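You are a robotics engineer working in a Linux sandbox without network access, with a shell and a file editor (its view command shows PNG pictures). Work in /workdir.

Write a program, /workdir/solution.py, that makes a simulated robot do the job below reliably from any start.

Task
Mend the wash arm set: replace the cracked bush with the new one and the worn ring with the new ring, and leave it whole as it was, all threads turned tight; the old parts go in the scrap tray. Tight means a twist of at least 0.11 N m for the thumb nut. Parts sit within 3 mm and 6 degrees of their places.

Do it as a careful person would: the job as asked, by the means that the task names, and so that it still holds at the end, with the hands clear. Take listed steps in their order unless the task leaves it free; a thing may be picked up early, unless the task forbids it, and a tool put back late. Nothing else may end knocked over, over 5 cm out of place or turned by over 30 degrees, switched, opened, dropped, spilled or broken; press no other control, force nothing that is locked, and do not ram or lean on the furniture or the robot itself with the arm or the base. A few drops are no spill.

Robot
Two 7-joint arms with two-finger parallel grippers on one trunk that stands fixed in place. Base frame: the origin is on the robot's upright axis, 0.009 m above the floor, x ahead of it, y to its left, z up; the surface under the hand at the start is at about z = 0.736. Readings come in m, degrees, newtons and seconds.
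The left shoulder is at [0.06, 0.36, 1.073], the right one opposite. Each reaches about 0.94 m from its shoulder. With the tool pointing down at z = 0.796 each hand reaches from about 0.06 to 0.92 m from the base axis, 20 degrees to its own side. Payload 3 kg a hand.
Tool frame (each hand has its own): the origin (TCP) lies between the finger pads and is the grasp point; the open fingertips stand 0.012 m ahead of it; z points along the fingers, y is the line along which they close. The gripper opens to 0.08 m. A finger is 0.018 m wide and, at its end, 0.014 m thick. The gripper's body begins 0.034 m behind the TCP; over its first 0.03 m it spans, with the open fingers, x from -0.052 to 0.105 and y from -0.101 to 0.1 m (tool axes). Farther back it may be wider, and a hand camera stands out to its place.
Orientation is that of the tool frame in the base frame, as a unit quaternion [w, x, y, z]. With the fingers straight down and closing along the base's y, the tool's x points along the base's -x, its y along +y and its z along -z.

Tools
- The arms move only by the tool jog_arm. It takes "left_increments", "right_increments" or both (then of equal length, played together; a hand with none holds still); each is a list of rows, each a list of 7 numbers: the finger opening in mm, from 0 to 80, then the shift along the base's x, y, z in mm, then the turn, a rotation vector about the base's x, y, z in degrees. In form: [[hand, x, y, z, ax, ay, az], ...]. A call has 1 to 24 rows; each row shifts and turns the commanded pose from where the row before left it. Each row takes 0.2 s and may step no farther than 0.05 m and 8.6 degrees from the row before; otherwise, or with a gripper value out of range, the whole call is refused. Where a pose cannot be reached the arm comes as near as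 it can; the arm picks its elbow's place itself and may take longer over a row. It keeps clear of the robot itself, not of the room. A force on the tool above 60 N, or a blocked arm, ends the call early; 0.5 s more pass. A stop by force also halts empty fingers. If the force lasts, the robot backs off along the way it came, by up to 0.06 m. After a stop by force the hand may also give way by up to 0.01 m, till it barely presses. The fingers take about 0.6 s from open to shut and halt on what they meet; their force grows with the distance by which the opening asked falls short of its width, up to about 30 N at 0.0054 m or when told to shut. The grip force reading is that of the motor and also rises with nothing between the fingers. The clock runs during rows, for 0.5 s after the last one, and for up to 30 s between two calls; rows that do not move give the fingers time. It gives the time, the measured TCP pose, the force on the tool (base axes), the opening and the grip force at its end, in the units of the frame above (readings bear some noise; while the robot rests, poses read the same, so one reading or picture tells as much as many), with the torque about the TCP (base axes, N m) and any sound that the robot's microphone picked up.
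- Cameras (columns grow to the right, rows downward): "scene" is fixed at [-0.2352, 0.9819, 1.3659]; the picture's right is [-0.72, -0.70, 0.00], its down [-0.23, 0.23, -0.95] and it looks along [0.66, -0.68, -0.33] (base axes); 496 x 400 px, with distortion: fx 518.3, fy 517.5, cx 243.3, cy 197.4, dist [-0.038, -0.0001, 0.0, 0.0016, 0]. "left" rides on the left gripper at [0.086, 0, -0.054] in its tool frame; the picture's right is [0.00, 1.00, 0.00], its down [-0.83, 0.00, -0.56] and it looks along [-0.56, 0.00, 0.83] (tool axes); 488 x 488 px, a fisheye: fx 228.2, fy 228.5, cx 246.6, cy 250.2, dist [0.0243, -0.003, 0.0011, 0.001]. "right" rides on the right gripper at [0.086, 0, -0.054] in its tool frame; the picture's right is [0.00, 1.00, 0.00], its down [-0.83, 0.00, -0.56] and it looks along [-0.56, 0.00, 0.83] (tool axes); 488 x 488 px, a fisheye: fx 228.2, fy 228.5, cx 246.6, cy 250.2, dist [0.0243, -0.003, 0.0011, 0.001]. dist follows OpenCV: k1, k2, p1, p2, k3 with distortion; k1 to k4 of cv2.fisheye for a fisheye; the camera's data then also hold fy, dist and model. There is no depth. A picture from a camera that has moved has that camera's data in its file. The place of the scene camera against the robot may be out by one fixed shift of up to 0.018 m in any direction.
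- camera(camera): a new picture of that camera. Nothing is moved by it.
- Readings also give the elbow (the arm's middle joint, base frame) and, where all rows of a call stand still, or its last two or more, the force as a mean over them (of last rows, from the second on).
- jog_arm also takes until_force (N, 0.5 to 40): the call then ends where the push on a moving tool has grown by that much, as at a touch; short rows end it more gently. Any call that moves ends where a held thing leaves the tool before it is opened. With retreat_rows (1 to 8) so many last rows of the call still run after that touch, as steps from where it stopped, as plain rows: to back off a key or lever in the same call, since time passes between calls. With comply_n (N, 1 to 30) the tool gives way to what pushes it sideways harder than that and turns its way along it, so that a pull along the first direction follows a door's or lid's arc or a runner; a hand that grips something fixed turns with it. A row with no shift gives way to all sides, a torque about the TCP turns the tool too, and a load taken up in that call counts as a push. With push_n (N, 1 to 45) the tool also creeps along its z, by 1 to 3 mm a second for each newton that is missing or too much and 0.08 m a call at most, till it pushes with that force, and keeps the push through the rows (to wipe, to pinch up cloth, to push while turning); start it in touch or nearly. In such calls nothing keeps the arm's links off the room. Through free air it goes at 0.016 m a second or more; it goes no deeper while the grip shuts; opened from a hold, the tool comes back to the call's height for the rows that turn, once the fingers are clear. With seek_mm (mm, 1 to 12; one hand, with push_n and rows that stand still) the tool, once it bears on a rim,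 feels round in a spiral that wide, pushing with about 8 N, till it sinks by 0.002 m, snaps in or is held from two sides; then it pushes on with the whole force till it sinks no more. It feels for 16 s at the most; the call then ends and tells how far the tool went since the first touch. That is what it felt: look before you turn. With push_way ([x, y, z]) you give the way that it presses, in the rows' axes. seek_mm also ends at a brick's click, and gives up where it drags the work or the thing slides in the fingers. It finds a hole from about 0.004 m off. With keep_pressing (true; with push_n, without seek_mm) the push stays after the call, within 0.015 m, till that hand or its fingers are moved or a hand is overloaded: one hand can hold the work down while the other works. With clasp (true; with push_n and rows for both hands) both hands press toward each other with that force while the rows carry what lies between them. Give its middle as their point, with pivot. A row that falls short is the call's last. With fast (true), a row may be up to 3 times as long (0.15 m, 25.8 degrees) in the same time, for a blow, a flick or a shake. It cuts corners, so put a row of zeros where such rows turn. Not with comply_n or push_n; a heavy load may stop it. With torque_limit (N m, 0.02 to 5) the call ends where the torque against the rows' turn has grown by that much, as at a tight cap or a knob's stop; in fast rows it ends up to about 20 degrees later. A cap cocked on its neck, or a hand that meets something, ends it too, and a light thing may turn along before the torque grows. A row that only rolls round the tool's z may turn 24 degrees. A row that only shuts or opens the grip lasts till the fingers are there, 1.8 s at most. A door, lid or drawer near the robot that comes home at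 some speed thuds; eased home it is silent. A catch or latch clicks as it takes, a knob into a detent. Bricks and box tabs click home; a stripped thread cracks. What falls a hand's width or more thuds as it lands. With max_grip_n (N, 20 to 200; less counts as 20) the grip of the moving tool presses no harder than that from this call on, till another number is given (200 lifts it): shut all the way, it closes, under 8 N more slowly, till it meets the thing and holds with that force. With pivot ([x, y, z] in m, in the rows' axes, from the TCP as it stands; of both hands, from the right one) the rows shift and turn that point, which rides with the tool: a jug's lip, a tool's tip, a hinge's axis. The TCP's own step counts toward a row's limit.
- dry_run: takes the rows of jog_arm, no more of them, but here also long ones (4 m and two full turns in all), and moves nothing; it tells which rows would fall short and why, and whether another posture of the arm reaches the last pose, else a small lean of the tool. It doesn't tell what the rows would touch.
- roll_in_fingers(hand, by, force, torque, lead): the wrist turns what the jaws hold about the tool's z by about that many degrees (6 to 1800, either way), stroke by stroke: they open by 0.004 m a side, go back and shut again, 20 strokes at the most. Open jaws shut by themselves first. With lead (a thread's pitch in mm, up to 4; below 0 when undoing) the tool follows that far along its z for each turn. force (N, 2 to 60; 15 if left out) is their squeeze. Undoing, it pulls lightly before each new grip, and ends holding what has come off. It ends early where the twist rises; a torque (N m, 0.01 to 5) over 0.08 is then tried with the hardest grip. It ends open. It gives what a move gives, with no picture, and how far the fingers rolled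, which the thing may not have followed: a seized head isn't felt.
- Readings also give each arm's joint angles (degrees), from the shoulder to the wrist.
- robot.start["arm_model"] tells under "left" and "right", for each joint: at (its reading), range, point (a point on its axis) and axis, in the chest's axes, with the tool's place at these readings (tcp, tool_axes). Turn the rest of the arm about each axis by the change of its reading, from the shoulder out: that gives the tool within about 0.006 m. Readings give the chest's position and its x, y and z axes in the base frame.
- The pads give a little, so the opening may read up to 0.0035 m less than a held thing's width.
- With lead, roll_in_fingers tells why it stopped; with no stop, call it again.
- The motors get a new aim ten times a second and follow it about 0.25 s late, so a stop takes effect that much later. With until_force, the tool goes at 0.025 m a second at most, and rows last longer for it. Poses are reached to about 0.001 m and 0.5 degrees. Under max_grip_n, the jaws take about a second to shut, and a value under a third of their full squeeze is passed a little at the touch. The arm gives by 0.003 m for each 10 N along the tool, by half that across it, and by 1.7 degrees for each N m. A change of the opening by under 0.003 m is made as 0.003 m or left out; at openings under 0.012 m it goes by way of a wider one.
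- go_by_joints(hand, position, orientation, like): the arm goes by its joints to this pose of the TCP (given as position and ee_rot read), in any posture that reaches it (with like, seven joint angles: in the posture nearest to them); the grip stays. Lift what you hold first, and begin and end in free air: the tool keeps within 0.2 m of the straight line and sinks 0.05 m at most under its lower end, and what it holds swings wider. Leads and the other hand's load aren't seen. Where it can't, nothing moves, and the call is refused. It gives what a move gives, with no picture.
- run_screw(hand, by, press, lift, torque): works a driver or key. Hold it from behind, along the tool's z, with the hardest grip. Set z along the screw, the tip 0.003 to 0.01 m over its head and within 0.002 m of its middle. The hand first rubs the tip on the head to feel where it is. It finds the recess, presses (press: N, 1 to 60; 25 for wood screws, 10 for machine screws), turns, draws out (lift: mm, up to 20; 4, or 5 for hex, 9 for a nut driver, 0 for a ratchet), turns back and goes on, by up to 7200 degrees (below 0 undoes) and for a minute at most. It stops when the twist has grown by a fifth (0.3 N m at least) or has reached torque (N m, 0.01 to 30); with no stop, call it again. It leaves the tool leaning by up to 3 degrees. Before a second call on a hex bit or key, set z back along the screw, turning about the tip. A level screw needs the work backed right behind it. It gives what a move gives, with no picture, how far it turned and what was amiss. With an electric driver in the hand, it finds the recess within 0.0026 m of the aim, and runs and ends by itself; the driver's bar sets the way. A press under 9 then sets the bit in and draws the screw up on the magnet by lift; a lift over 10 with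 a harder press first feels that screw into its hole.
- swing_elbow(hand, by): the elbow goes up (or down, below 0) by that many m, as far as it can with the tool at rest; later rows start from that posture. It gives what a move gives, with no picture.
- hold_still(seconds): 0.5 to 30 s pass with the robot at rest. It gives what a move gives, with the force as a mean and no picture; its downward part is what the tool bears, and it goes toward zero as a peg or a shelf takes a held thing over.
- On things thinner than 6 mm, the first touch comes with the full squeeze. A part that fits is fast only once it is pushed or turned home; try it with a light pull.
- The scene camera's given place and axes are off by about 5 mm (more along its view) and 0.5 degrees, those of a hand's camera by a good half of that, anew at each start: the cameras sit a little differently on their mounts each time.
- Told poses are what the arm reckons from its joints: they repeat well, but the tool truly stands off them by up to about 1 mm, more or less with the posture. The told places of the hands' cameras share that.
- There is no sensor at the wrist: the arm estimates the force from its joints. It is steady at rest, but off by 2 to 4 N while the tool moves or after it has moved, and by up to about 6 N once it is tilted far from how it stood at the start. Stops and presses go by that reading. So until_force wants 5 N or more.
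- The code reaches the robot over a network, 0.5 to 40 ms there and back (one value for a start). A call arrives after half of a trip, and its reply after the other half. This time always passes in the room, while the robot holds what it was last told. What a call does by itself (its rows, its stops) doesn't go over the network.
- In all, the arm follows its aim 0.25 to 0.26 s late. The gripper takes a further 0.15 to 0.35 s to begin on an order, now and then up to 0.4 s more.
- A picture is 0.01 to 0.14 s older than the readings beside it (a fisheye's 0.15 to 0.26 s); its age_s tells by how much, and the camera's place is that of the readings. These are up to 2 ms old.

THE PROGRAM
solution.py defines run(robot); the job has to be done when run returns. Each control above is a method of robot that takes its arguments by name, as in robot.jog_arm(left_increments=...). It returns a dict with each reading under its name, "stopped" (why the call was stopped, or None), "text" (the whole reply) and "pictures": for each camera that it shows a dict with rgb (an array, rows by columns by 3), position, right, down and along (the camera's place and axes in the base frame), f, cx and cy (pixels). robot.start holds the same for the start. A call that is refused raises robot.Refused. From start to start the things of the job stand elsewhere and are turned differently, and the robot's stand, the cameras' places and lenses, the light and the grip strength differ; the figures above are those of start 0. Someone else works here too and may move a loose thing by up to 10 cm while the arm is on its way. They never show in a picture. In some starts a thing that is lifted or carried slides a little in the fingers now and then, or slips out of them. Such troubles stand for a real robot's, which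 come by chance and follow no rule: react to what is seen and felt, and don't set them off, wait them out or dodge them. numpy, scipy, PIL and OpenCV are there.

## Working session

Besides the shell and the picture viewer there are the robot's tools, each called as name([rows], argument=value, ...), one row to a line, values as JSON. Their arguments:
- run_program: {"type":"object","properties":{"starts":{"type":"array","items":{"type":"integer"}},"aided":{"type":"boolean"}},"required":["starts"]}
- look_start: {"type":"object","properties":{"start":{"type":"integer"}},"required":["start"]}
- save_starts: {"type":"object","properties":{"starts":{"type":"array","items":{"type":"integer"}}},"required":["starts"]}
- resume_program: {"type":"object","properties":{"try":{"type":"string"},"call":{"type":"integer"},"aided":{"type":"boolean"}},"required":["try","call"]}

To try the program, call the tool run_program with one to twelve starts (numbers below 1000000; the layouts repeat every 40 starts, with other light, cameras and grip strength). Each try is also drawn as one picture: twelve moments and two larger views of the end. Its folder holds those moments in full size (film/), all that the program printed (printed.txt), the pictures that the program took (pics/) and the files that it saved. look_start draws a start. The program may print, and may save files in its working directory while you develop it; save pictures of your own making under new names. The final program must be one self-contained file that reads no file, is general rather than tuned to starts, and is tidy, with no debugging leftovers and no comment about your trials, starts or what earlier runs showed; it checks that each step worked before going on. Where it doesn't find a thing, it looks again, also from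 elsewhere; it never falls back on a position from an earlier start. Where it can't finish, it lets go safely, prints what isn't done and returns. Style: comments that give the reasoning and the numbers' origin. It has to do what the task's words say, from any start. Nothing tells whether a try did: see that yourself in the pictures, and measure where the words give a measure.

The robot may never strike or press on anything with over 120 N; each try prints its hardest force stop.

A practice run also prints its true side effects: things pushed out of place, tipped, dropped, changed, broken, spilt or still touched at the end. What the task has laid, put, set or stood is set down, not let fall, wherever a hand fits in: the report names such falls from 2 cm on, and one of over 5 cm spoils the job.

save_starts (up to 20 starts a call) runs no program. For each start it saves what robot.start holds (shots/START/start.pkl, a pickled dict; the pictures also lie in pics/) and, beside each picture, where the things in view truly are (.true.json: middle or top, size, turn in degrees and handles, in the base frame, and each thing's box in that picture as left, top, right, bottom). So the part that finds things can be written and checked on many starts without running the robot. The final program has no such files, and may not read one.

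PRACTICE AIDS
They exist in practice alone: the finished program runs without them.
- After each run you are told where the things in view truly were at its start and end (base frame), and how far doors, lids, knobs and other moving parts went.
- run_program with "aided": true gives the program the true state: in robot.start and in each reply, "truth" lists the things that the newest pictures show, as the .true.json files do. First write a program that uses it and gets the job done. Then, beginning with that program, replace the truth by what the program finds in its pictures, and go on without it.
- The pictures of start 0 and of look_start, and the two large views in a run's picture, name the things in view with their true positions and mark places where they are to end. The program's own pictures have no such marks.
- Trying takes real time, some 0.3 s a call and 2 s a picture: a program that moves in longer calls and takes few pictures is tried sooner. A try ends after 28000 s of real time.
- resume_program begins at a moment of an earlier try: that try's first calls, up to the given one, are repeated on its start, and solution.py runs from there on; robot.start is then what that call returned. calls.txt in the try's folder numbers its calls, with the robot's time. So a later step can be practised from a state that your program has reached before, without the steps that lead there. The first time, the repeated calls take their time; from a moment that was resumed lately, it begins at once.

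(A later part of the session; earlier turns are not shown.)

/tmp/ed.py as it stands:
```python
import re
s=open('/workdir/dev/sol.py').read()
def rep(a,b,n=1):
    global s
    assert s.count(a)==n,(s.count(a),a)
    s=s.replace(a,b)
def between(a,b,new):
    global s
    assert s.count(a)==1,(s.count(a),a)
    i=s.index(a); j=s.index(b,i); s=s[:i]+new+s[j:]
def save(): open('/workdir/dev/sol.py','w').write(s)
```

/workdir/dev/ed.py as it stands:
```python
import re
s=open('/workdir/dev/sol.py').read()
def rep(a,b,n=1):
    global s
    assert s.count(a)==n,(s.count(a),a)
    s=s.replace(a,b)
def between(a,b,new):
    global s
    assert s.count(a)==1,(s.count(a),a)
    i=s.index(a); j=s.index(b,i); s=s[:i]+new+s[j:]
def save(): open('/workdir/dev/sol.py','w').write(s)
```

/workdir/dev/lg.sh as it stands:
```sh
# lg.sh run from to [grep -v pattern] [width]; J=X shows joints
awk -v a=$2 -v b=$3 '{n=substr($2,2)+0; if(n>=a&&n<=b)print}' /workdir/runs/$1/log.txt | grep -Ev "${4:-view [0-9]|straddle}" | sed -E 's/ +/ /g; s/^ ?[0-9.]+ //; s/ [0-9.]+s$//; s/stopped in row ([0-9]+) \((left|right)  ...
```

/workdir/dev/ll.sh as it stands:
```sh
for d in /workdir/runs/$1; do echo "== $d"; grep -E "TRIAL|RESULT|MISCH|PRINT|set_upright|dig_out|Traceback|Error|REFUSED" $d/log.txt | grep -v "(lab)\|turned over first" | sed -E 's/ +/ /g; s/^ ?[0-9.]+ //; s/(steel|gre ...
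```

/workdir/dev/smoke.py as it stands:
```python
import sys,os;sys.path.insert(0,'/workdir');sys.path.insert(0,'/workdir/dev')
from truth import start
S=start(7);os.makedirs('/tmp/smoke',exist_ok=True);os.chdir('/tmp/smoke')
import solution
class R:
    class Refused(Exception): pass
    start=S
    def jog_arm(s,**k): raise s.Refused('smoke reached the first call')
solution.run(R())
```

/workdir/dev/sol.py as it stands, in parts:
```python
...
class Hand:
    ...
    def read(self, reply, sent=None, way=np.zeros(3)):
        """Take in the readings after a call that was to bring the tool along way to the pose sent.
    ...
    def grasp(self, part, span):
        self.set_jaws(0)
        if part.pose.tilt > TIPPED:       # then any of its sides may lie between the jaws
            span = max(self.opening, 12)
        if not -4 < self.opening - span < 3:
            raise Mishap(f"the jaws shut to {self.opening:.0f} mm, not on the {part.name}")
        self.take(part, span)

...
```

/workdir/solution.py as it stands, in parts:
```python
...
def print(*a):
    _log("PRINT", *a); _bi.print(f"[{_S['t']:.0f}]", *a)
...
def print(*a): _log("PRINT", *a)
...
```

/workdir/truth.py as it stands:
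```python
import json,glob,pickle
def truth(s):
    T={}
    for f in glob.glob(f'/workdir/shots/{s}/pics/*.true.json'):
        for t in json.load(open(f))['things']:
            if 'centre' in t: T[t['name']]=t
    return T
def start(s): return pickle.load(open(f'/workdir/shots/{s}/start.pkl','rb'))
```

```bash
cd /workdir; sh dev/ll.sh '030*' 70
```

```text
== /workdir/runs/030_start23
#123 cracked bush is not where it was.;#158 RESULT new bush astride beyond 17 tilt 9;#210 RESULT wash arm beside beyond 28 tilt 7;#277 RESULT new ring astride beyond 12 tilt 0;#309 RESULT rinse arm beside beyond 33 tilt 0;#342 RESULT nut beside beyond 33 tilt 0;#418 Done: set is whole and tight, and old parts are in tray.;
== /workdir/runs/030_start24
#135 cracked bush slipped out of fingers.;#158 cracked bush slipped out of fingers.;#203 RESULT new bush beside beyond 27 tilt 0;#235 RESULT wash arm astride beyond 16 tilt 9;#302 wash arm is not where it was laid.;#357 RESULT new ring beside beyond 25 tilt 0;#389 RESULT rinse arm beside beyond 25 tilt 0;#422 RESULT nut astride beyond 17 tilt 2;#486 Done: set is whole and tight, and old parts are in tray.;
== /workdir/runs/030_start26
#152 RESULT new bush beside beyond 31 tilt 0;#201 RESULT wash arm astride beyond 11 tilt 10;#272 RESULT new ring beside beyond 19 tilt 0;#304 RESULT rinse arm astride beyond -7 tilt 0;#313 rinse arm slipped out of fingers.;#358 RESULT nut astride beyond 5 tilt 28;#441 Done: set is whole and tight, and old parts are in tray.;
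== /workdir/runs/030_start27
#171 RESULT new bush astride beyond 9 tilt 11;#240 RESULT wash arm beside beyond 36 tilt 0;#247 wash arm is not where it was.;#283 RESULT new ring astride beyond 13 tilt 13;#335 RESULT rinse arm beside beyond 33 tilt 0;#368 RESULT nut beside beyond 21 tilt 2;#439 Done: set is whole and tight, and old parts are in tray.;
== /workdir/runs/030_start28
#146 jaws shut to 0 mm, not on cracked bush.;#182 RESULT new bush beside beyond 30 tilt 0;#214 RESULT wash arm astride beyond 12 tilt 10;#314 RESULT new ring beside beyond 25 tilt 0;#346 RESULT rinse arm beside beyond 22 tilt 0;#379 RESULT nut astride beyond 12 tilt 17;#475 Done: set is whole and tight, and old parts are in tray.;
== /workdir/runs/030_start29
#114 wash arm slipped out of fingers.;#196 RESULT new bush astride beyond -8 tilt 0;#228 RESULT wash arm beside beyond 37 tilt 0;#263 RESULT new ring astride beyond 12 tilt 14;#315 RESULT rinse arm astride beyond 17 tilt 10;#348 RESULT nut beside beyond 32 tilt 0;#413 Done: set is whole and tight, and old parts are in tray.;
== /workdir/runs/030_start30
#143 new bush slipped out of fingers.;#171 RESULT new bush beside beyond 28 tilt 0;#203 RESULT wash arm astride beyond 18 tilt 8;#319 RESULT new ring beside beyond 24 tilt 0;#351 RESULT rinse arm astride beyond 16 tilt 10;#360 rinse arm slipped out of fingers.;#405 RESULT nut astride beyond -7 tilt 0;#467 Done: set is whole and tight, and old parts are in tray.;
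== /workdir/runs/030_start95
#81 worn ring slipped out of fingers.;#185 RESULT new bush astride beyond 14 tilt 10;#235 RESULT wash arm beside beyond 38 tilt 0;#270 RESULT new ring astride beyond 10 tilt 16;#322 RESULT rinse arm astride beyond 4 tilt 17;#327 rinse arm is not where it was.;#335 rinse arm is not where it was.;#355 jaws shut to 40 mm, not on rinse arm.;#375 jaws shut to 40 mm, not on rinse arm.;#393 jaws shut to 40 mm, not on rinse arm.;#410 jaws shut to 40 mm, not on rinse arm.;#446 rinse arm slipped out of fingers.;#491 RESULT nut beside beyond 30 tilt 0;#556 Done: set is whole and tight, and old parts are in tray.;
```

```bash
cd /workdir; sh dev/lg.sh 030_start95 322 378 | cut -c1-190 | grep -v "dry\|new ring\|thumb nut\|scrap tray\|find stand" | head -70
```

```text
#322 RESULT steel rinse arm astride beyond 4 tilt 17
#322 > mount steel rinse arm
#322 > pick_up steel rinse arm left 0
#324 l 1 [ 0.4 0.3 0 0 0 -0.1] -> [514.5 -79.6 909.2] o 56.1 F [ 0.3 -1.4 -0.3] 
#325 find worn ring v74 s 0.72 [ 628.2 -345. 747.3] err [ 0.1 -0.8 0.3] tilt 1.1/0
#325 find steel rinse arm v74 s 0.29 [508.3 -80.6 738.3] err [-2.7 -0.6 -3.7] yaw -0.5 tilt 0.0/17
#325 see steel rinse arm v74 g1 s 0.32 vis 0.99 [508.3 -80.6 737.4] err [-2.7 -0.6 -4.6] yaw -0.6 tilt 0.0/17 !!
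#326 l 5 [ -5.9 -1.2 -98.5 0 0 0.6] -> [508.6 -80.9 811.1] o 56.1 F [ 0.8 -4.4 -0.7] 
#327 find steel rinse arm v75 NONE
#327 PRINT Trying again: the steel rinse arm is not where it was.
#327 > recover steel rinse arm
#328 l 1 [0 0 0 0 0 0.] -> [508.6 -80.8 811.1] o 56.1 F [ 1. -4.2 -0.8] 
#329 l 3 [ 0 0 98.5 0 0 0 ] -> [508.1 -80.7 909.7] o 56.1 F [ 1.4 -2.7 -2.2] 
#330 find steel rinse arm v76 s 0.35 [508.5 -80.4 738.1] err [-2.5 -0.4 -3.9] yaw -0.5 tilt 0.0/17
#330 > pick_up steel rinse arm left 0
#332 l 1 [ 0.2 0.3 -0.1 0 0 0 ] -> [508.1 -80.7 909.2] o 56.1 F [ 1.1 -2.5 -2.2] 
#333 find worn ring v77 s 0.66 [ 628.1 -345.4 747.4] err [ 0.1 -1.3 0.4] tilt 0.8/0
#333 find steel rinse arm v77 s 0.34 [508.4 -80.3 737.8] err [-2.6 -0.3 -4.2] yaw -0.5 tilt 0.0/17 !!
#333 see steel rinse arm v77 g1 s 0.33 vis 0.99 [508.4 -80.2 737.4] err [-2.6 -0.2 -4.6] yaw -0.4 tilt 0.0/17 !!
#334 l 5 [ -0.1 0.3 -98.5 0 0 0.1] -> [509. -80.5 811.4] o 56.1 F [ 0.1 -2.5 -0.9] 
#335 find steel rinse arm v78 NONE
#335 PRINT Trying again: the steel rinse arm is not where it was.
#335 > recover steel rinse arm
#336 l 1 [0 0 0 0 0 0.] -> [508.6 -79.4 810.2] o 56.1 F [ 0.1 -2.4 -1.4] 
#337 l 3 [ 0 0 98.4 0 0 0 ] -> [507.6 -79.6 908.8] o 56.1 F [ 2. -3. -2.4] 
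#338 > search_fallen steel rinse arm
#338 > look_round 
#339 l 16 [-108.3 610.1 134.1 0 0 84.5] -> [ 399.9 529.2 1043.6] o 56.1 F [ 0.4 -3.1 -0.7] 
#341 r 13 [ 81.3 479.2 -134. 0 0 -47.7] -> [481.6 -49.9 909.6] o 79.9 F [-0.9 -1. -0.9] 
#344 r 12 [ 2.5 -61.4 0 0 0 100 ] -> [ 485. -111.2 909.7] o 79.9 F [-0.9 -0.4 -1.8] 
#347 r 15 [ 63.8 26.2 -0.1 0 0 120 ] -> [549.3 -85.8 910.1] o 79.9 F [-1.4 -0.5 -0.2] 
#348 FALLEN steel rinse arm [80, 81, 82] err [0.7 0.4 1.9] yaw -0.1 tilt 20.6/17
#348 > pick_up steel rinse arm left 0
#349 r 21 [-148.5 -444.4 133.7 0.2 0.1 -172.5] -> [ 400.4 -531.8 1043.8] o 79.9 F [ 0.2 0.1 -0.8] 
#350 go_b r 1 [0 0 0 0 0 0] {'hand': 'right', 'position': [np.float64(0.40018966982311405), np.float64(-0.5308535142040134), np.float64(1.043555202420995)], 'orientation': [np.float64(-0.000
#352 l 16 [ 111.7 -609.5 -134. 0 0 -84.5] -> [512.2 -78.8 909.7] o 56.1 F [-0.4 -3.2 -1.7] 
#352 > descend left 24
#353 l 7 [ -0.1 -0.1 -126.5 0 0 0 ] -> [511.3 -80.5 782.9] o 56.1 F [-0.9 -1.8 -0.2] 
#354 l 2 [ 0.1 0.1 -24. 0 0 0 ] {uf: 7} -> [511.1 -80.3 758.6] o 56.1 F [ 1. -1.4 0.2] 
#355 l 1 [0 0 0 0 0 0.] -> [511.1 -80.3 758.5] o 39.9 F [ 0.8 -1.5 0.6] 
#355 PRINT Trying again: the jaws shut to 40 mm, not on the steel rinse arm.
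#355 > recover steel rinse arm
#356 l 1 [0 0 0 0 0 0.] -> [511.1 -80.3 758.5] o 47.9 F [ 0.5 -1.4 0.4] 
#357 l 4 [ 0 0 150.5 0 0 0 ] -> [511.1 -79.6 909.3] o 47.9 F [-0.3 -3.3 0.1] 
#358 > search_fallen steel rinse arm
#358 > look_round 
#359 l 16 [-111.6 609.6 134. 0 0 84.5] -> [ 399.2 530.9 1042.7] o 47.9 F [ 1.1 -2.5 -0.5] 
#361 r 13 [ 88. 481.3 -134.4 0.2 -0.2 -47.6] -> [488.2 -49.8 909.9] o 79.9 F [ 1.7 -1.4 -1. ] 
#364 r 12 [ 2.6 -61.2 -0.1 -0.1 0 100 ] -> [ 491.1 -110.9 909.9] o 79.9 F [-1.6 0.9 1.6] 
#367 r 15 [ 64.1 26.3 -0.1 0 -0.1 120 ] -> [555.8 -84. 910 ] o 79.9 F [ 0.6 -1.2 -1.5] 
#368 FALLEN steel rinse arm [84, 85, 86] err [1.7 0.5 1.4] yaw -0.8 tilt 21.6/17
#368 > pick_up steel rinse arm left 0
#369 r 21 [-155.3 -445.4 133.9 0 -0.1 -172.4] -> [ 400.2 -529.4 1044.7] o 79.9 F [ 0 -0.6 -0.2] 
#370 go_b r 1 [0 0 0 0 0 0] {'hand': 'right', 'position': [np.float64(0.40006710081654095), np.float64(-0.529798697550377), np.float64(1.0437925981759115)], 'orientation': [np.float64(0.0006
#372 l 16 [ 111.9 -609.8 -133.8 0.1 0 -85.2] -> [510.7 -80.6 908.3] o 55.8 F [ 1.6 -0.8 -0.5] 
#372 > descend left 24
#373 l 7 [ 0.4 0.5 -126.5 0 -0.1 0 ] -> [512.4 -79.4 781.7] o 55.8 F [ 3.2 -3.1 -1.8] 
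#374 l 2 [ -0.1 0 -23.9 0 0 0 ] {uf: 7} -> [511.7 -78.8 758.4] o 55.8 F [ 0.7 -3.1 -1.6] 
#375 l 1 [0 0 0 0 0 0.] -> [511.5 -78.8 758.3] o 39.9 F [ 1.2 -2.9 -1.4] 
#375 PRINT Trying again: the jaws shut to 40 mm, not on the steel rinse arm.
#375 > recover steel rinse arm
#376 l 1 [0 0 0 0 0 0.] -> [511.5 -78.8 758.3] o 47.9 F [ 1.1 -2.7 -1.5] 
#377 l 4 [ 0 0 150.9 0 0 0 ] -> [511.7 -79.6 909.6] o 47.9 F [ 1.5 -1.5 -2.5] 
#378 > search_fallen steel rinse arm
#378 > look_round 
```

```bash
cd /workdir/dev; python3 - <<'E'
exec(open('ed.py').read())
rep('''        if not -4 < self.opening - span < 3:
''','''        if not -4 < self.opening - span < 3 + part.height * np.sin(np.radians(part.pose.tilt)):     # askew, it is wider
''')
save()
E
awk 'length>120{print NR": "$0}' sol.py; cp sol.py sol_v7.py; cp sol.py ../solution.py; python3 smoke.py | tail -1; rm -rf /workdir/__pycache__
```

```text
While taking the right hand away: smoke reached the first call.
```

run_program(starts=[108,109,110,111,112,113,114,115,116,117,118,119])

```text
start 108: the program ran to its end; ended at 533 s after 294 calls; force stops 0; side effects: none; picture: runs/031_start108/film.png
truly, at the start (base frame, m): new bush middle [0.531, 0.279, 0.755], turned 121.0 degrees; grey wash arm middle [0.834, 0.149, 0.823], turned -79.0 degrees; new ring middle [0.691, 0.292, 0.76], turned -43.0 degrees; steel rinse arm middle [0.834, 0.149, 0.862], turned -79.0 degrees; thumb nut middle [0.834, 0.149, 0.883], turned -79.0 degrees; cracked bush middle [0.834, 0.149, 0.801], turned -79.0 degrees; worn ring middle [0.834, 0.149, 0.844], turned -79.0 degrees; scrap tray top [0.789, -0.176, 0.757], turned -79.0 degrees
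truly, at the end (base frame, m): new bush middle [0.832, 0.148, 0.801], turned 66.0 degrees; grey wash arm middle [0.833, 0.147, 0.823], turned -80.0 degrees; new ring middle [0.832, 0.149, 0.844], turned -59.0 degrees; steel rinse arm middle [0.832, 0.148, 0.862], turned -80.0 degrees; thumb nut middle [0.832, 0.148, 0.883], turned 162.0 degrees; cracked bush middle [0.785, -0.165, 0.765], turned -85.0 degrees; worn ring middle [0.794, -0.21, 0.764], turned -154.0 degrees; scrap tray top [0.789, -0.175, 0.757], turned -79.0 degrees
Done: the set is whole and tight, and the old parts are in the tray.

start 109: the program ran to its end; ended at 560 s after 318 calls; force stops 0; side effects: none; picture: runs/031_start109/film.png
truly, at the start (base frame, m): new bush middle [0.756, 0.212, 0.761], turned -170.0 degrees; grey wash arm middle [0.76, 0.022, 0.823], turned -96.0 degrees; new ring middle [0.608, 0.183, 0.76], turned 1.0 degrees; steel rinse arm middle [0.76, 0.022, 0.862], turned -96.0 degrees; thumb nut middle [0.76, 0.022, 0.883], turned -96.0 degrees; cracked bush middle [0.76, 0.022, 0.801], turned -96.0 degrees; worn ring middle [0.76, 0.022, 0.844], turned -96.0 degrees; scrap tray top [0.625, -0.277, 0.757], turned -96.0 degrees; scrap tray middle [0.625, -0.277, 0.768], turned -96.0 degrees; green kit board middle [0.73, 0.025, 0.75], turned -96.0 degrees; service stand middle [0.76, 0.022, 0.819], turned -96.0 degrees
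truly, at the end (base frame, m): new bush middle [0.76, 0.021, 0.801], turned 151.0 degrees; grey wash arm middle [0.76, 0.022, 0.823], turned -96.0 degrees; new ring middle [0.759, 0.022, 0.844], turned 0.0 degrees; steel rinse arm middle [0.76, 0.021, 0.862], turned -95.0 degrees; thumb nut middle [0.76, 0.022, 0.883], turned 135.0 degrees; cracked bush middle [0.623, -0.288, 0.765], turned -37.0 degrees; worn ring middle [0.628, -0.242, 0.764], turned 70.0 degrees; scrap tray top [0.625, -0.277, 0.757], turned -96.0 degrees; scrap tray middle [0.625, -0.277, 0.768], turned -96.0 degrees; red crew t-shirt middle [0.761, -0.544, 0.79], its own corners (two of the hem, then the upper outer ends) [[0.667, -0.542, 0.75], [0.773, -0.526, 0.748], [0.669, -0.664, 0.759], [0.699, -0.478, 0.748]], the middle of its top edge [0.868, -0.586, 0.751], 12% lying open
Done: the set is whole and tight, and the old parts are in the tray.

start 110: the program ran to its end; ended at 521 s after 299 calls; force stops 0; side effects: none; picture: runs/031_start110/film.png
truly, at the start (base frame, m): new bush middle [0.763, 0.045, 0.769], turned 100.0 degrees; grey wash arm middle [0.78, -0.19, 0.831], turned -103.0 degrees; new ring middle [0.814, -0.025, 0.768], turned -103.0 degrees; steel rinse arm middle [0.78, -0.19, 0.87], turned -103.0 degrees; thumb nut middle [0.78, -0.19, 0.891], turned -103.0 degrees; cracked bush middle [0.78, -0.19, 0.809], turned -103.0 degrees; worn ring middle [0.78, -0.19, 0.852], turned -103.0 degrees; scrap tray top [0.609, -0.469, 0.765], turned -103.0 degrees; scrap tray middle [0.609, -0.469, 0.776], turned -103.0 degrees
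truly, at the end (base frame, m): new bush middle [0.78, -0.189, 0.809], turned 53.0 degrees; grey wash arm middle [0.781, -0.189, 0.831], turned -103.0 degrees; new ring middle [0.78, -0.19, 0.852], turned -51.0 degrees; steel rinse arm middle [0.781, -0.19, 0.87], turned -103.0 degrees; thumb nut middle [0.78, -0.19, 0.891], turned -132.0 degrees; cracked bush middle [0.606, -0.487, 0.773], turned -129.0 degrees; worn ring middle [0.615, -0.447, 0.772], turned -102.0 degrees; scrap tray top [0.609, -0.469, 0.765], turned -103.0 degrees; scrap tray middle [0.609, -0.469, 0.776], turned -103.0 degrees
Stopped: the thumb nut does not come tight in its seat. Not done: screw the thumb nut on tight; check that the rinse arm is still in line; check that the old parts are still in the tray.

start 111: the program ran to its end; ended at 507 s after 294 calls; force stops 0; side effects: none; picture: runs/031_start111/film.png
truly, at the start (base frame, m): new bush middle [0.588, 0.224, 0.751], turned -105.0 degrees; grey wash arm middle [0.705, 0.135, 0.813], turned -82.0 degrees; new ring middle [0.593, 0.372, 0.75], turned 16.0 degrees; steel rinse arm middle [0.705, 0.135, 0.852], turned -82.0 degrees; thumb nut middle [0.705, 0.135, 0.873], turned -82.0 degrees; cracked bush middle [0.705, 0.135, 0.791], turned -82.0 degrees; worn ring middle [0.705, 0.135, 0.834], turned -82.0 degrees; scrap tray top [0.643, -0.187, 0.747], turned -82.0 degrees; scrap tray middle [0.643, -0.187, 0.758], turned -82.0 degrees; service stand middle [0.705, 0.135, 0.81], turned -82.0 degrees; green kit board middle [0.676, 0.131, 0.74], turned -82.0 degrees; red crew t-shirt middle [0.837, -0.415, 0.781], its own corners (two of the hem, then the upper outer ends) [[0.745, -0.436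, 0.74], [0.845, -0.396, 0.739], [0.775, -0.554, 0.749], [0.761, -0.365, 0.738]], the middle of its top edge [0.951, -0.432, 0.742], 12% lying open
truly, at the end (base frame, m): new bush middle [0.705, 0.134, 0.791], turned -117.0 degrees; grey wash arm middle [0.704, 0.134, 0.813], turned -82.0 degrees; new ring middle [0.705, 0.135, 0.834], turned 16.0 degrees; steel rinse arm middle [0.706, 0.135, 0.852], turned -82.0 degrees; thumb nut middle [0.705, 0.135, 0.873], turned 154.0 degrees; cracked bush middle [0.644, -0.199, 0.755], turned -138.0 degrees; worn ring middle [0.634, -0.15, 0.754], turned -83.0 degrees; scrap tray top [0.643, -0.187, 0.747], turned -82.0 degrees
Trying again: the cracked bush slipped out of the fingers.
Done: the set is whole and tight, and the old parts are in the tray.

start 112: the program ran to its end; ended at 537 s after 314 calls; force stops 0; side effects: none; picture: runs/031_start112/film.png
truly, at the start (base frame, m): new bush middle [0.737, 0.202, 0.768], turned 99.0 degrees; grey wash arm middle [0.767, -0.039, 0.83], turned -100.0 degrees; new ring middle [0.622, 0.206, 0.767], turned 32.0 degrees; steel rinse arm middle [0.767, -0.039, 0.869], turned -100.0 degrees; thumb nut middle [0.767, -0.039, 0.89], turned -100.0 degrees; cracked bush middle [0.767, -0.039, 0.808], turned -100.0 degrees; worn ring middle [0.767, -0.039, 0.851], turned -100.0 degrees; scrap tray top [0.609, -0.325, 0.764], turned -100.0 degrees; scrap tray middle [0.609, -0.325, 0.775], turned -100.0 degrees; service stand middle [0.767, -0.039, 0.826], turned -100.0 degrees; green kit board middle [0.737, -0.033, 0.757], turned -100.0 degrees
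truly, at the end (base frame, m): new bush middle [0.767, -0.038, 0.808], turned 46.0 degrees; grey wash arm middle [0.767, -0.038, 0.83], turned -100.0 degrees; new ring middle [0.767, -0.038, 0.851], turned 32.0 degrees; steel rinse arm middle [0.768, -0.038, 0.869], turned -100.0 degrees; thumb nut middle [0.767, -0.038, 0.89], turned 138.0 degrees; cracked bush middle [0.606, -0.337, 0.772], turned -154.0 degrees; worn ring middle [0.614, -0.289, 0.771], turned -100.0 degrees; scrap tray top [0.609, -0.325, 0.764], turned -100.0 degrees; scrap tray middle [0.609, -0.325, 0.775], turned -100.0 degrees; red crew t-shirt middle [0.724, -0.602, 0.797], its own corners (two of the hem, then the upper outer ends) [[0.631, -0.594, 0.757], [0.737, -0.586, 0.755], [0.622, -0.715, 0.766], [0.667, -0.532, 0.755]], the middle of its top edge [0.827, -0.653, 0.758], 12% lying open
Trying again: the grey wash arm slipped out of the fingers.
Trying again: the grey wash arm is not where it was.
Done: the set is whole and tight, and the old parts are in the tray.

start 113: the program ran to its end; ended at 499 s after 295 calls; force stops 2, the hardest at 60 N; side effects: none; picture: runs/031_start113/film.png
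truly, at the start (base frame, m): new bush middle [0.518, 0.27, 0.76], turned 176.0 degrees; grey wash arm middle [0.728, 0.044, 0.822], turned -83.0 degrees; new ring middle [0.607, 0.195, 0.759], turned -174.0 degrees; steel rinse arm middle [0.728, 0.044, 0.861], turned -83.0 degrees; thumb nut middle [0.728, 0.044, 0.883], turned -83.0 degrees; cracked bush middle [0.728, 0.044, 0.8], turned -83.0 degrees; worn ring middle [0.728, 0.044, 0.843], turned -83.0 degrees; scrap tray top [0.663, -0.277, 0.756], turned -83.0 degrees; scrap tray middle [0.663, -0.277, 0.767], turned -83.0 degrees; service stand middle [0.728, 0.044, 0.819], turned -83.0 degrees; green kit board middle [0.698, 0.04, 0.749], turned -83.0 degrees
truly, at the end (base frame, m): new bush middle [0.727, 0.043, 0.8], turned 102.0 degrees; grey wash arm middle [0.727, 0.043, 0.822], turned -83.0 degrees; new ring middle [0.727, 0.044, 0.843], turned 171.0 degrees; steel rinse arm middle [0.727, 0.044, 0.861], turned -83.0 degrees; thumb nut middle [0.727, 0.044, 0.883], turned 153.0 degrees; cracked bush middle [0.661, -0.267, 0.764], turned -82.0 degrees; worn ring middle [0.667, -0.313, 0.763], turned -157.0 degrees; scrap tray top [0.663, -0.277, 0.756], turned -83.0 degrees
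Done: the set is whole and tight, and the old parts are in the tray.

start 114: the program ran to its end; ended at 483 s after 275 calls; force stops 0; side effects: none; picture: runs/031_start114/film.png
truly, at the start (base frame, m): new bush middle [0.842, 0.039, 0.76], turned 32.0 degrees; grey wash arm middle [0.801, -0.115, 0.822], turned -104.0 degrees; new ring middle [0.522, 0.083, 0.753], turned 114.0 degrees; steel rinse arm middle [0.801, -0.115, 0.861], turned -104.0 degrees; thumb nut middle [0.801, -0.115, 0.882], turned -104.0 degrees; cracked bush middle [0.801, -0.115, 0.8], turned -104.0 degrees; worn ring middle [0.801, -0.115, 0.843], turned -104.0 degrees; scrap tray top [0.624, -0.391, 0.756], turned -104.0 degrees; scrap tray middle [0.624, -0.391, 0.767], turned -104.0 degrees
truly, at the end (base frame, m): new bush middle [0.801, -0.116, 0.8], turned -24.0 degrees; grey wash arm middle [0.802, -0.114, 0.822], turned -104.0 degrees; new ring middle [0.801, -0.115, 0.843], turned 114.0 degrees; steel rinse arm middle [0.802, -0.115, 0.861], turned -104.0 degrees; thumb nut middle [0.802, -0.115, 0.882], turned 133.0 degrees; cracked bush middle [0.62, -0.401, 0.764], turned -150.0 degrees; worn ring middle [0.631, -0.355, 0.763], turned -104.0 degrees; scrap tray top [0.624, -0.391, 0.756], turned -104.0 degrees; scrap tray middle [0.624, -0.391, 0.767], turned -104.0 degrees; red crew t-shirt middle [0.72, -0.675, 0.789], its own corners (two of the hem, then the upper outer ends) [[0.627, -0.66, 0.749], [0.734, -0.66, 0.747], [0.61, -0.78, 0.758], [0.667, -0.6, 0.747]], the middle of its top edge [0.819, -0.732, 0.75], 12% lying open
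Done: the set is whole and tight, and the old parts are in the tray.

start 115: the program ran to its end; ended at 473 s after 275 calls; force stops 0; side effects: none; picture: runs/031_start115/film.png
truly, at the start (base frame, m): new bush middle [0.704, 0.1, 0.764], turned -60.0 degrees; grey wash arm middle [0.793, -0.036, 0.826], turned -99.0 degrees; new ring middle [0.645, 0.143, 0.763], turned -170.0 degrees; steel rinse arm middle [0.793, -0.036, 0.865], turned -99.0 degrees; thumb nut middle [0.793, -0.036, 0.887], turned -99.0 degrees; cracked bush middle [0.793, -0.036, 0.804], turned -99.0 degrees; worn ring middle [0.793, -0.036, 0.847], turned -99.0 degrees; scrap tray top [0.643, -0.327, 0.76], turned -99.0 degrees; scrap tray middle [0.643, -0.327, 0.771], turned -99.0 degrees; green kit board middle [0.763, -0.031, 0.753], turned -99.0 degrees; service stand middle [0.793, -0.036, 0.823], turned -99.0 degrees
truly, at the end (base frame, m): new bush middle [0.79, -0.035, 0.804], turned -71.0 degrees; grey wash arm middle [0.79, -0.034, 0.826], turned -96.0 degrees; new ring middle [0.79, -0.035, 0.847], turned -168.0 degrees; steel rinse arm middle [0.79, -0.035, 0.865], turned -96.0 degrees; thumb nut middle [0.79, -0.035, 0.887], turned -110.0 degrees; cracked bush middle [0.64, -0.338, 0.768], turned -159.0 degrees; worn ring middle [0.647, -0.29, 0.767], turned -98.0 degrees; scrap tray top [0.643, -0.327, 0.76], turned -99.0 degrees; scrap tray middle [0.643, -0.327, 0.771], turned -99.0 degrees
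Done: the set is whole and tight, and the old parts are in the tray.

start 116: the program ran to its end; ended at 535 s after 305 calls; force stops 0; side effects: none; picture: runs/031_start116/film.png
truly, at the start (base frame, m): new bush middle [0.675, 0.013, 0.768], turned -87.0 degrees; grey wash arm middle [0.76, -0.158, 0.83], turned -104.0 degrees; new ring middle [0.633, 0.12, 0.767], turned 99.0 degrees; steel rinse arm middle [0.76, -0.158, 0.869], turned -104.0 degrees; thumb nut middle [0.76, -0.158, 0.89], turned -104.0 degrees; cracked bush middle [0.76, -0.158, 0.808], turned -104.0 degrees; worn ring middle [0.76, -0.158, 0.851], turned -104.0 degrees; scrap tray top [0.583, -0.434, 0.764], turned -104.0 degrees; scrap tray middle [0.583, -0.434, 0.775], turned -104.0 degrees
truly, at the end (base frame, m): new bush middle [0.759, -0.157, 0.808], turned -114.0 degrees; grey wash arm middle [0.759, -0.158, 0.83], turned -116.0 degrees; new ring middle [0.759, -0.158, 0.851], turned 86.0 degrees; steel rinse arm middle [0.76, -0.158, 0.869], turned -117.0 degrees; thumb nut middle [0.759, -0.158, 0.89], turned -134.0 degrees; cracked bush middle [0.581, -0.447, 0.772], turned -131.0 degrees; worn ring middle [0.592, -0.399, 0.771], turned -103.0 degrees; scrap tray top [0.583, -0.434, 0.764], turned -104.0 degrees; scrap tray middle [0.583, -0.434, 0.775], turned -104.0 degrees; red crew t-shirt middle [0.679, -0.718, 0.798], its own corners (two of the hem, then the upper outer ends) [[0.586, -0.703, 0.757], [0.693, -0.702, 0.756], [0.569, -0.823, 0.766], [0.626, -0.643, 0.755]], the middle of its top edge [0.778, -0.775, 0.759], 12% lying open
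Trying again: the grey wash arm slipped out of the fingers.
Done: the set is whole and tight, and the old parts are in the tray.

start 117: the program ran to its end; ended at 540 s after 324 calls; force stops 0; side effects: none; picture: runs/031_start117/film.png
truly, at the start (base frame, m): new bush middle [0.63, 0.277, 0.758], turned -118.0 degrees; grey wash arm middle [0.713, 0.025, 0.82], turned -97.0 degrees; new ring middle [0.466, 0.179, 0.751], turned 2.0 degrees; steel rinse arm middle [0.713, 0.025, 0.859], turned -97.0 degrees; thumb nut middle [0.713, 0.025, 0.88], turned -97.0 degrees; cracked bush middle [0.713, 0.025, 0.798], turned -97.0 degrees; worn ring middle [0.713, 0.025, 0.841], turned -97.0 degrees; scrap tray top [0.573, -0.271, 0.754], turned -97.0 degrees; scrap tray middle [0.573, -0.271, 0.765], turned -97.0 degrees; service stand middle [0.713, 0.025, 0.817], turned -97.0 degrees; green kit board middle [0.683, 0.028, 0.747], turned -97.0 degrees; wash arm leaflet middle [0.956, -0.003, 0.877], turned -97.0 degrees
truly, at the end (base frame, m): new bush middle [0.713, 0.025, 0.798], turned 153.0 degrees; grey wash arm middle [0.712, 0.024, 0.82], turned -97.0 degrees; new ring middle [0.712, 0.025, 0.841], turned 2.0 degrees; steel rinse arm middle [0.712, 0.025, 0.859], turned -97.0 degrees; thumb nut middle [0.712, 0.024, 0.88], turned 137.0 degrees; cracked bush middle [0.571, -0.281, 0.762], turned -71.0 degrees; worn ring middle [0.576, -0.235, 0.761], turned -97.0 degrees; scrap tray top [0.573, -0.271, 0.754], turned -97.0 degrees; red crew t-shirt middle [0.705, -0.541, 0.788], its own corners (two of the hem, then the upper outer ends) [[0.611, -0.538, 0.747], [0.717, -0.524, 0.746], [0.61, -0.659, 0.756], [0.643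, -0.473, 0.745]], the middle of its top edge [0.81, -0.585, 0.749], 12% lying open; scrap tray middle [0.573, -0.271, 0.765], turned -97.0 degrees
Trying again: the steel rinse arm slipped out of the fingers.
Trying again: the grey wash arm slipped out of the fingers.
Done: the set is whole and tight, and the old parts are in the tray.

start 118: the program ran to its end; ended at 501 s after 291 calls; force stops 0; side effects: none; picture: runs/031_start118/film.png
truly, at the start (base frame, m): new bush middle [0.48, 0.314, 0.759], turned 162.0 degrees; grey wash arm middle [0.811, 0.187, 0.827], turned -85.0 degrees; new ring middle [0.633, 0.395, 0.764], turned 173.0 degrees; steel rinse arm middle [0.811, 0.187, 0.866], turned -85.0 degrees; thumb nut middle [0.811, 0.187, 0.887], turned -85.0 degrees; cracked bush middle [0.811, 0.187, 0.805], turned -85.0 degrees; worn ring middle [0.811, 0.187, 0.848], turned -85.0 degrees; scrap tray top [0.733, -0.131, 0.761], turned -85.0 degrees; scrap tray middle [0.733, -0.131, 0.772], turned -85.0 degrees
truly, at the end (base frame, m): new bush middle [0.811, 0.187, 0.805], turned 155.0 degrees; grey wash arm middle [0.811, 0.187, 0.827], turned -85.0 degrees; new ring middle [0.811, 0.188, 0.848], turned 172.0 degrees; steel rinse arm middle [0.811, 0.187, 0.866], turned -85.0 degrees; thumb nut middle [0.811, 0.187, 0.887], turned 154.0 degrees; cracked bush middle [0.734, -0.144, 0.769], turned -121.0 degrees; worn ring middle [0.73, -0.095, 0.768], turned -40.0 degrees; scrap tray top [0.733, -0.131, 0.761], turned -85.0 degrees
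Done: the set is whole and tight, and the old parts are in the tray.

start 119: the program ran to its end; ended at 506 s after 286 calls; force stops 0; side effects: none; picture: runs/031_start119/film.png
truly, at the start (base frame, m): new bush middle [0.402, 0.192, 0.757], turned -94.0 degrees; grey wash arm middle [0.688, 0.038, 0.825], turned -85.0 degrees; new ring middle [0.553, 0.223, 0.762], turned -65.0 degrees; steel rinse arm middle [0.688, 0.038, 0.864], turned -85.0 degrees; thumb nut middle [0.688, 0.038, 0.885], turned -85.0 degrees; cracked bush middle [0.688, 0.038, 0.803], turned -85.0 degrees; worn ring middle [0.688, 0.038, 0.846], turned -85.0 degrees; scrap tray top [0.613, -0.28, 0.759], turned -85.0 degrees; scrap tray middle [0.613, -0.28, 0.77], turned -85.0 degrees; green kit board middle [0.658, 0.035, 0.752], turned -85.0 degrees; service stand middle [0.688, 0.038, 0.821], turned -85.0 degrees
truly, at the end (base frame, m): new bush middle [0.688, 0.038, 0.803], turned -114.0 degrees; grey wash arm middle [0.688, 0.038, 0.825], turned -85.0 degrees; new ring middle [0.688, 0.038, 0.846], turned -65.0 degrees; steel rinse arm middle [0.688, 0.038, 0.864], turned -84.0 degrees; thumb nut middle [0.688, 0.038, 0.885], turned -18.0 degrees; cracked bush middle [0.613, -0.292, 0.767], turned -130.0 degrees; worn ring middle [0.608, -0.244, 0.766], turned -86.0 degrees; scrap tray top [0.613, -0.28, 0.759], turned -85.0 degrees; scrap tray middle [0.613, -0.28, 0.77], turned -85.0 degrees
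Done: the set is whole and tight, and the old parts are in the tray.
```

```bash
cd /workdir/runs; for s in 110 113 115 116; do echo == $s; grep -n -v "jog_arm$\|camera$\|dry_run$" 031_start$s/calls.txt | cut -d: -f2- | tr '\n' ';'; echo; done; echo; sed -n '225,299p' 031_start110/calls.txt | awk '{printf "%s %.1f %s; ", $1, $2-p, substr($4,1,4); p=$2}'; echo; echo; sed -n '255,305p' 031_start116/calls.txt | awk '{printf "%s %.1f %s; ", $1, $2-p, substr($4,1,4); p=$2}'; echo; echo; awk '{printf "%s %.1f %s; ", $1, $2-p, substr($4,1,1); p=$2}' 031_start113/calls.txt
```

```text
== 110
280 473.8 s roll_in_fingers;288 493.4 s roll_in_fingers;295 513.1 s roll_in_fingers;
== 113
280 470.2 s roll_in_fingers;285 486.5 s roll_in_fingers;
== 115
261 444.6 s roll_in_fingers;265 460.0 s roll_in_fingers;
== 116
284 481.4 s roll_in_fingers;291 505.9 s roll_in_fingers;295 522.6 s roll_in_fingers;

225 341.4 jog_; 226 0.5 came; 227 1.0 jog_; 228 1.3 jog_; 229 1.1 jog_; 230 1.7 jog_; 231 0.0 dry_; 232 4.5 jog_; 233 0.5 came; 234 1.1 jog_; 235 1.2 jog_; 236 3.1 jog_; 237 3.7 jog_; 238 0.4 came; 239 0.7 jog_; 240 3.6 jog_; 241 3.3 jog_; 242 0.4 came; 243 4.1 jog_; 244 3.9 jog_; 245 0.5 came; 246 4.3 jog_; 247 3.5 jog_; 248 0.5 came; 249 3.7 jog_; 250 3.6 jog_; 251 0.4 came; 252 3.6 jog_; 253 3.5 jog_; 254 0.4 came; 255 3.5 jog_; 256 3.3 jog_; 257 0.5 came; 258 2.9 jog_; 259 3.1 jog_; 260 0.5 came; 261 0.5 came; 262 5.7 jog_; 263 1.7 jog_; 264 0.5 came; 265 5.7 jog_; 266 1.8 jog_; 267 0.4 came; 268 6.6 jog_; 269 1.7 jog_; 270 0.5 came; 271 5.7 jog_; 272 1.7 jog_; 273 0.5 came; 274 0.8 jog_; 275 5.7 jog_; 276 1.5 jog_; 277 0.5 came; 278 2.1 jog_; 279 1.3 jog_; 280 13.6 roll; 281 1.1 jog_; 282 0.8 jog_; 283 0.4 came; 284 0.8 jog_; 285 0.4 came; 286 1.6 jog_; 287 1.1 jog_; 288 13.4 roll; 289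 1.1 jog_; 290 0.7 jog_; 291 0.5 came; 292 0.5 came; 293 1.5 jog_; 294 1.4 jog_; 295 14.0 roll; 296 1.1 jog_; 297 0.7 jog_; 298 0.5 came; 299 5.3 jog_; 

255 406.2 jog_; 256 0.5 came; 257 3.3 jog_; 258 3.5 jog_; 259 0.5 came; 260 4.4 jog_; 261 3.3 jog_; 262 0.4 came; 263 2.6 jog_; 264 2.5 jog_; 265 0.5 came; 266 0.9 came; 267 6.3 jog_; 268 1.7 jog_; 269 0.4 came; 270 7.0 jog_; 271 1.7 jog_; 272 0.4 came; 273 5.8 jog_; 274 1.8 jog_; 275 0.5 came; 276 6.1 jog_; 277 1.5 jog_; 278 0.5 came; 279 7.4 jog_; 280 1.5 jog_; 281 0.4 came; 282 2.6 jog_; 283 1.1 jog_; 284 6.1 roll; 285 1.1 jog_; 286 0.7 jog_; 287 0.4 came; 288 0.5 came; 289 6.0 jog_; 290 2.1 jog_; 291 13.7 roll; 292 1.1 jog_; 293 0.7 jog_; 294 0.4 came; 295 14.5 roll; 296 1.2 jog_; 297 0.7 jog_; 298 0.4 came; 299 0.8 jog_; 300 0.4 came; 301 0.5 came; 302 5.4 jog_; 303 0.7 jog_; 304 0.5 came; 305 1.5 jog_; 

1 5.1 j; 2 2.1 j; 3 0.5 c; 4 3.2 j; 5 0.5 c; 6 4.2 j; 7 0.5 c; 8 18.4 j; 9 0.5 c; 10 0.7 j; 11 1.2 j; 12 1.8 j; 13 1.3 j; 14 0.4 c; 15 3.4 j; 16 3.7 j; 17 0.5 c; 18 3.5 j; 19 3.8 j; 20 0.5 c; 21 3.9 j; 22 3.5 j; 23 0.5 c; 24 3.5 j; 25 3.5 j; 26 0.5 c; 27 3.5 j; 28 3.5 j; 29 0.5 c; 30 3.5 j; 31 3.5 j; 32 0.5 c; 33 3.5 j; 34 3.5 j; 35 0.5 c; 36 3.5 j; 37 1.0 j; 38 0.7 j; 39 3.7 j; 40 0.4 c; 41 4.1 j; 42 0.8 j; 43 0.8 j; 44 0.8 j; 45 0.0 d; 46 3.9 j; 47 0.5 c; 48 2.1 j; 49 1.4 j; 50 1.0 j; 51 1.3 j; 52 0.5 c; 53 0.0 d; 54 1.9 j; 55 0.5 c; 56 1.2 j; 57 0.9 j; 58 1.6 j; 59 1.5 j; 60 0.9 j; 61 0.1 d; 62 1.3 j; 63 0.4 c; 64 2.4 j; 65 1.6 j; 66 0.9 j; 67 1.3 j; 68 0.4 c; 69 0.7 d; 70 1.3 j; 71 0.4 c; 72 1.8 j; 73 0.9 j; 74 1.6 j; 75 2.1 j; 76 0.7 j; 77 0.1 d; 78 2.5 j; 79 0.4 c; 80 2.9 j; 81 1.5 j; 82 1.2 j; 83 1.3 j; 84 0.4 c; 85 2.7 j; 86 0.0 d; 87 4.9 j; 88 0.4 c; 89 2.2 j; 90 0.5 c; 91 1.1 j; 92 1.9 j; 93 1.6 j; 94 1.5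 j; 95 0.1 d; 96 3.1 j; 97 0.5 c; 98 2.1 j; 99 1.7 j; 100 1.1 j; 101 1.3 j; 102 0.4 c; 103 2.4 j; 104 0.0 d; 105 3.1 j; 106 0.4 c; 107 1.6 j; 108 0.9 j; 109 1.6 j; 110 3.3 j; 111 0.7 j; 112 0.2 d; 113 2.0 j; 114 0.5 c; 115 2.4 j; 116 1.4 j; 117 0.9 j; 118 1.4 j; 119 0.4 c; 120 0.7 d; 121 3.3 j; 122 0.4 c; 123 1.6 j; 124 0.9 j; 125 1.6 j; 126 3.9 j; 127 1.4 j; 128 0.1 d; 129 1.9 j; 130 0.5 c; 131 2.8 j; 132 1.5 j; 133 1.1 j; 134 1.3 j; 135 0.5 c; 136 4.1 j; 137 0.0 d; 138 4.1 j; 139 0.5 c; 140 2.8 j; 141 0.5 c; 142 1.0 j; 143 1.2 j; 144 1.9 j; 145 1.5 j; 146 0.4 d; 147 2.9 j; 148 0.4 c; 149 2.7 j; 150 1.5 j; 151 0.9 j; 152 1.3 j; 153 0.5 c; 154 2.6 j; 155 0.0 d; 156 3.3 j; 157 0.4 c; 158 1.6 j; 159 0.5 c; 160 0.9 j; 161 1.2 j; 162 1.6 j; 163 1.6 j; 164 0.0 d; 165 2.4 j; 166 0.5 c; 167 1.1 j; 168 4.5 j; 169 1.5 j; 170 1.3 j; 171 0.5 c; 172 0.0 d; 173 0.1 d; 174 0.0 d; 175 3.2 j; 176 0.4 c; 177 2.4 j; 178 0.5 c; 179 0.9 j; 180 1.7 j; 181 1.7 j; 182 1.7 j; 183 0.0 d; 184 1.5 j; 185 0.4 c; 186 1.8 j; 187 4.2 j; 188 1.1 j; 189 1.3 j; 190 0.5 c; 191 0.5 c; 192 0.1 d; 193 2.0 j; 194 0.5 c; 195 2.3 j; 196 0.5 c; 197 0.9 j; 198 1.2 j; 199 1.6 j; 200 1.5 j; 201 0.0 d; 202 1.5 j; 203 0.5 c; 204 1.1 j; 205 1.7 j; 206 0.4 c; 207 2.2 j; 208 1.5 j; 209 1.1 j; 210 0.5 c; 211 0.0 d; 212 1.3 j; 213 0.5 c; 214 2.6 j; 215 0.5 c; 216 1.6 j; 217 1.5 j; 218 1.7 j; 219 1.8 j; 220 0.0 d; 221 1.3 j; 222 0.4 c; 223 1.4 j; 224 2.6 j; 225 1.2 j; 226 0.9 j; 227 0.4 c; 228 0.5 c; 229 0.1 d; 230 2.0 j; 231 0.4 c; 232 1.6 j; 233 0.4 c; 234 1.0 j; 235 1.3 j; 236 1.3 j; 237 1.7 j; 238 0.0 d; 239 4.0 j; 240 0.5 c; 241 1.1 j; 242 1.2 j; 243 3.2 j; 244 3.5 j; 245 0.4 c; 246 3.6 j; 247 3.3 j; 248 0.4 c; 249 3.6 j; 250 3.5 j; 251 0.4 c; 252 5.1 j; 253 3.6 j; 254 0.4 c; 255 3.6 j; 256 3.6 j; 257 0.5 c; 258 3.5 j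; 259 3.5 j; 260 0.5 c; 261 3.8 j; 262 3.6 j; 263 0.5 c; 264 1.7 j; 265 1.7 j; 266 0.5 c; 267 0.5 c; 268 6.5 j; 269 1.7 j; 270 0.5 c; 271 5.9 j; 272 1.9 j; 273 0.4 c; 274 0.8 j; 275 5.7 j; 276 1.7 j; 277 0.4 c; 278 5.1 j; 279 1.7 j; 280 13.2 r; 281 1.0 j; 282 0.7 j; 283 0.4 c; 284 0.8 j; 285 13.4 r; 286 0.9 j; 287 0.7 j; 288 0.5 c; 289 0.7 j; 290 0.5 c; 291 0.4 c; 292 3.8 j; 293 2.1 j; 294 0.5 c; 295 2.5 j; 
```

```bash
cd /workdir; cat > dev/rt3.py <<'E'
import numpy as np
def run(robot):
    S=min(('left','right'),key=lambda s:robot.start[s+'_position'][2])
    def show(tag,r):
        c=robot.camera(camera=S)
        print(tag,round(r['time']),r.get('stopped'),{a:b for a,b in r.items() if not a.startswith(('left','right','chest','text','truth','pictures','time','stopped','head'))},
          r[S+'_position'],r[S+'_contact_force'],r[S+'_joint angles'],[(t['name'][:5],t['centre'],t['yaw']) for t in c['truth'] if t['name'] in('service stand','thumb nut')])
    show('begin',robot.start)
    for k in PLAN:
        show(k,robot.roll_in_fingers(hand=S,**k))
E
(echo "PLAN=[dict(by=12,torque=0.25,lead=1.25)]*2"; cat dev/rt3.py) > solution.py
```

```text
(no output)
```

resume_program(try="031_start110", call=279, aided=true)

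```text
start 110: the program ran to its end; ended at 488 s after 5 calls; force stops 0; side effects: none; picture: runs/032_start110/film.png
truly, at the start (base frame, m): new bush middle [0.763, 0.045, 0.769], turned 100.0 degrees; grey wash arm middle [0.78, -0.19, 0.831], turned -103.0 degrees; new ring middle [0.814, -0.025, 0.768], turned -103.0 degrees; steel rinse arm middle [0.78, -0.19, 0.87], turned -103.0 degrees; thumb nut middle [0.78, -0.19, 0.891], turned -103.0 degrees; cracked bush middle [0.78, -0.19, 0.809], turned -103.0 degrees; worn ring middle [0.78, -0.19, 0.852], turned -103.0 degrees; scrap tray top [0.609, -0.469, 0.765], turned -103.0 degrees; scrap tray middle [0.609, -0.469, 0.776], turned -103.0 degrees
truly, at the end (base frame, m): new bush middle [0.78, -0.189, 0.809], turned 53.0 degrees; grey wash arm middle [0.781, -0.189, 0.831], turned -103.0 degrees; new ring middle [0.78, -0.19, 0.852], turned -51.0 degrees; steel rinse arm middle [0.781, -0.19, 0.87], turned -103.0 degrees; thumb nut middle [0.78, -0.19, 0.891], turned -130.0 degrees; cracked bush middle [0.606, -0.487, 0.773], turned -129.0 degrees; scrap tray top [0.609, -0.469, 0.765], turned -103.0 degrees; service stand middle [0.78, -0.19, 0.827], turned -103.0 degrees; green kit board middle [0.751, -0.183, 0.758], turned -103.0 degrees; wash arm leaflet middle [1.019, -0.244, 0.887], turned -103.0 degrees; scrap tray middle [0.609, -0.469, 0.776], turned -103.0 degrees
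begin 460 None {'arm_model': {'left': {'at': [32.18, -16.74, 8.02, 133.53, 2.54, 63.03, 38.68], 'range': [[-164.0, 164.0], [-99.0, 99.0], [-164.0, 164.0], [6.0, 174.0], [-164.0, 164.0], [-33.0, 179.0], [-209.0, 119.0]], 'point': [[0.06, 0.36, 0.0], [0.06, 0.36, 0.0], [-0.017, 0.4085, 0.3026], [0.0431, 0.3571, 0.3261], [0.3371, 0.1168, 0.2258], [0.3371, 0.1168, 0.2258], [0.4059, 0.0617, 0.1188]], 'axis': [[0.0, 0.0, -1.0], [0.5325, 0.8464, 0.0], [0.2438, -0.1534, -0.9576], [0.6405, 0.7669, 0.0402], [-0.6959, 0.5574, 0.4527], [0.6254, 0.7803, 0.0006], [-0.0011, 0.0, 1.0]], 'slides': [False, False, False, False, False, False, False], 'tcp': [0.406, 0.0617, 0.0188], 'tool_axes': [[-1.0, 0.0005, -0.0011], [0.0005, 1.0, 0.0], [0.0011, 0.0, -1.0]]}, 'right': {'at': [-4.15, -19.19, -0.37, 134.68, -0.15, 64.57, -4.4], 'range': [[-164.0, 164.0], [-99.0, 99.0], [-164.0, 164.0], [6.0, 174.0], [-164.0, 164.0], [-33.0, 179.0], [-209.0, 119.0]], 'point': [[0.06, -0.36, 0.0], [0.06, -0.36, 0.0], [-0.0436, -0.3525, 0.2984], [0.0341, -0.3587, 0.3256], [0.415, -0.3884, 0.2348], [0.415, -0.3884, 0.2348], [0.5027, -0.3952, 0.1277]], 'axis': [[0.0, 0.0, 1.0], [0.0723, 0.9974, 0.0], [-0.3279, 0.0238, 0.9444], [0.0784, 0.9969, 0.0021], [0.9, -0.0699, -0.4304], [0.0773, 0.997, -0.0003], [-0.0011, -0.0002, -1.0]], 'slides': [False, False, False, False, False, False, False], 'tcp': [0.5026, -0.3953, 0.0277], 'tool_axes': [[-1.0, 0.0005, 0.0011], [0.0005, 1.0, -0.0002], [-0.0011, -0.0002, -1.0]]}}} [0.7797, -0.1902, 0.8989] [-1.3, 0.5, -1.6] [-9.2, 50.0, 32.1, 75.8, -27.5, 61.8, -174.0] [('thumb', [0.78, -0.19, 0.891], -131.0), ('servi', [0.78, -0.19, 0.827], -103.0)]
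{'by': 12, 'torque': 0.25, 'lead': 1.25} 474 None {'fingers rolled': 12.0, 'strokes': 2} [0.7799, -0.1905, 0.8989] [-1.9, -1.7, -0.7] [-7.7, 49.2, 29.8, 76.1, -25.5, 61.1, -160.9] [('thumb', [0.78, -0.19, 0.891], -132.0), ('servi', [0.78, -0.19, 0.827], -103.0)]
{'by': 12, 'torque': 0.25, 'lead': 1.25} 488 the twist at the wrist rose to the torque asked for {'fingers rolled': 1.0, 'strokes': 2} [0.7798, -0.1905, 0.8989] [-1.0, -1.0, -1.5] [-6.8, 48.8, 28.4, 76.1, -24.3, 60.9, -153.1] [('thumb', [0.78, -0.19, 0.891], -130.0), ('servi', [0.78, -0.19, 0.827], -103.0)]
```

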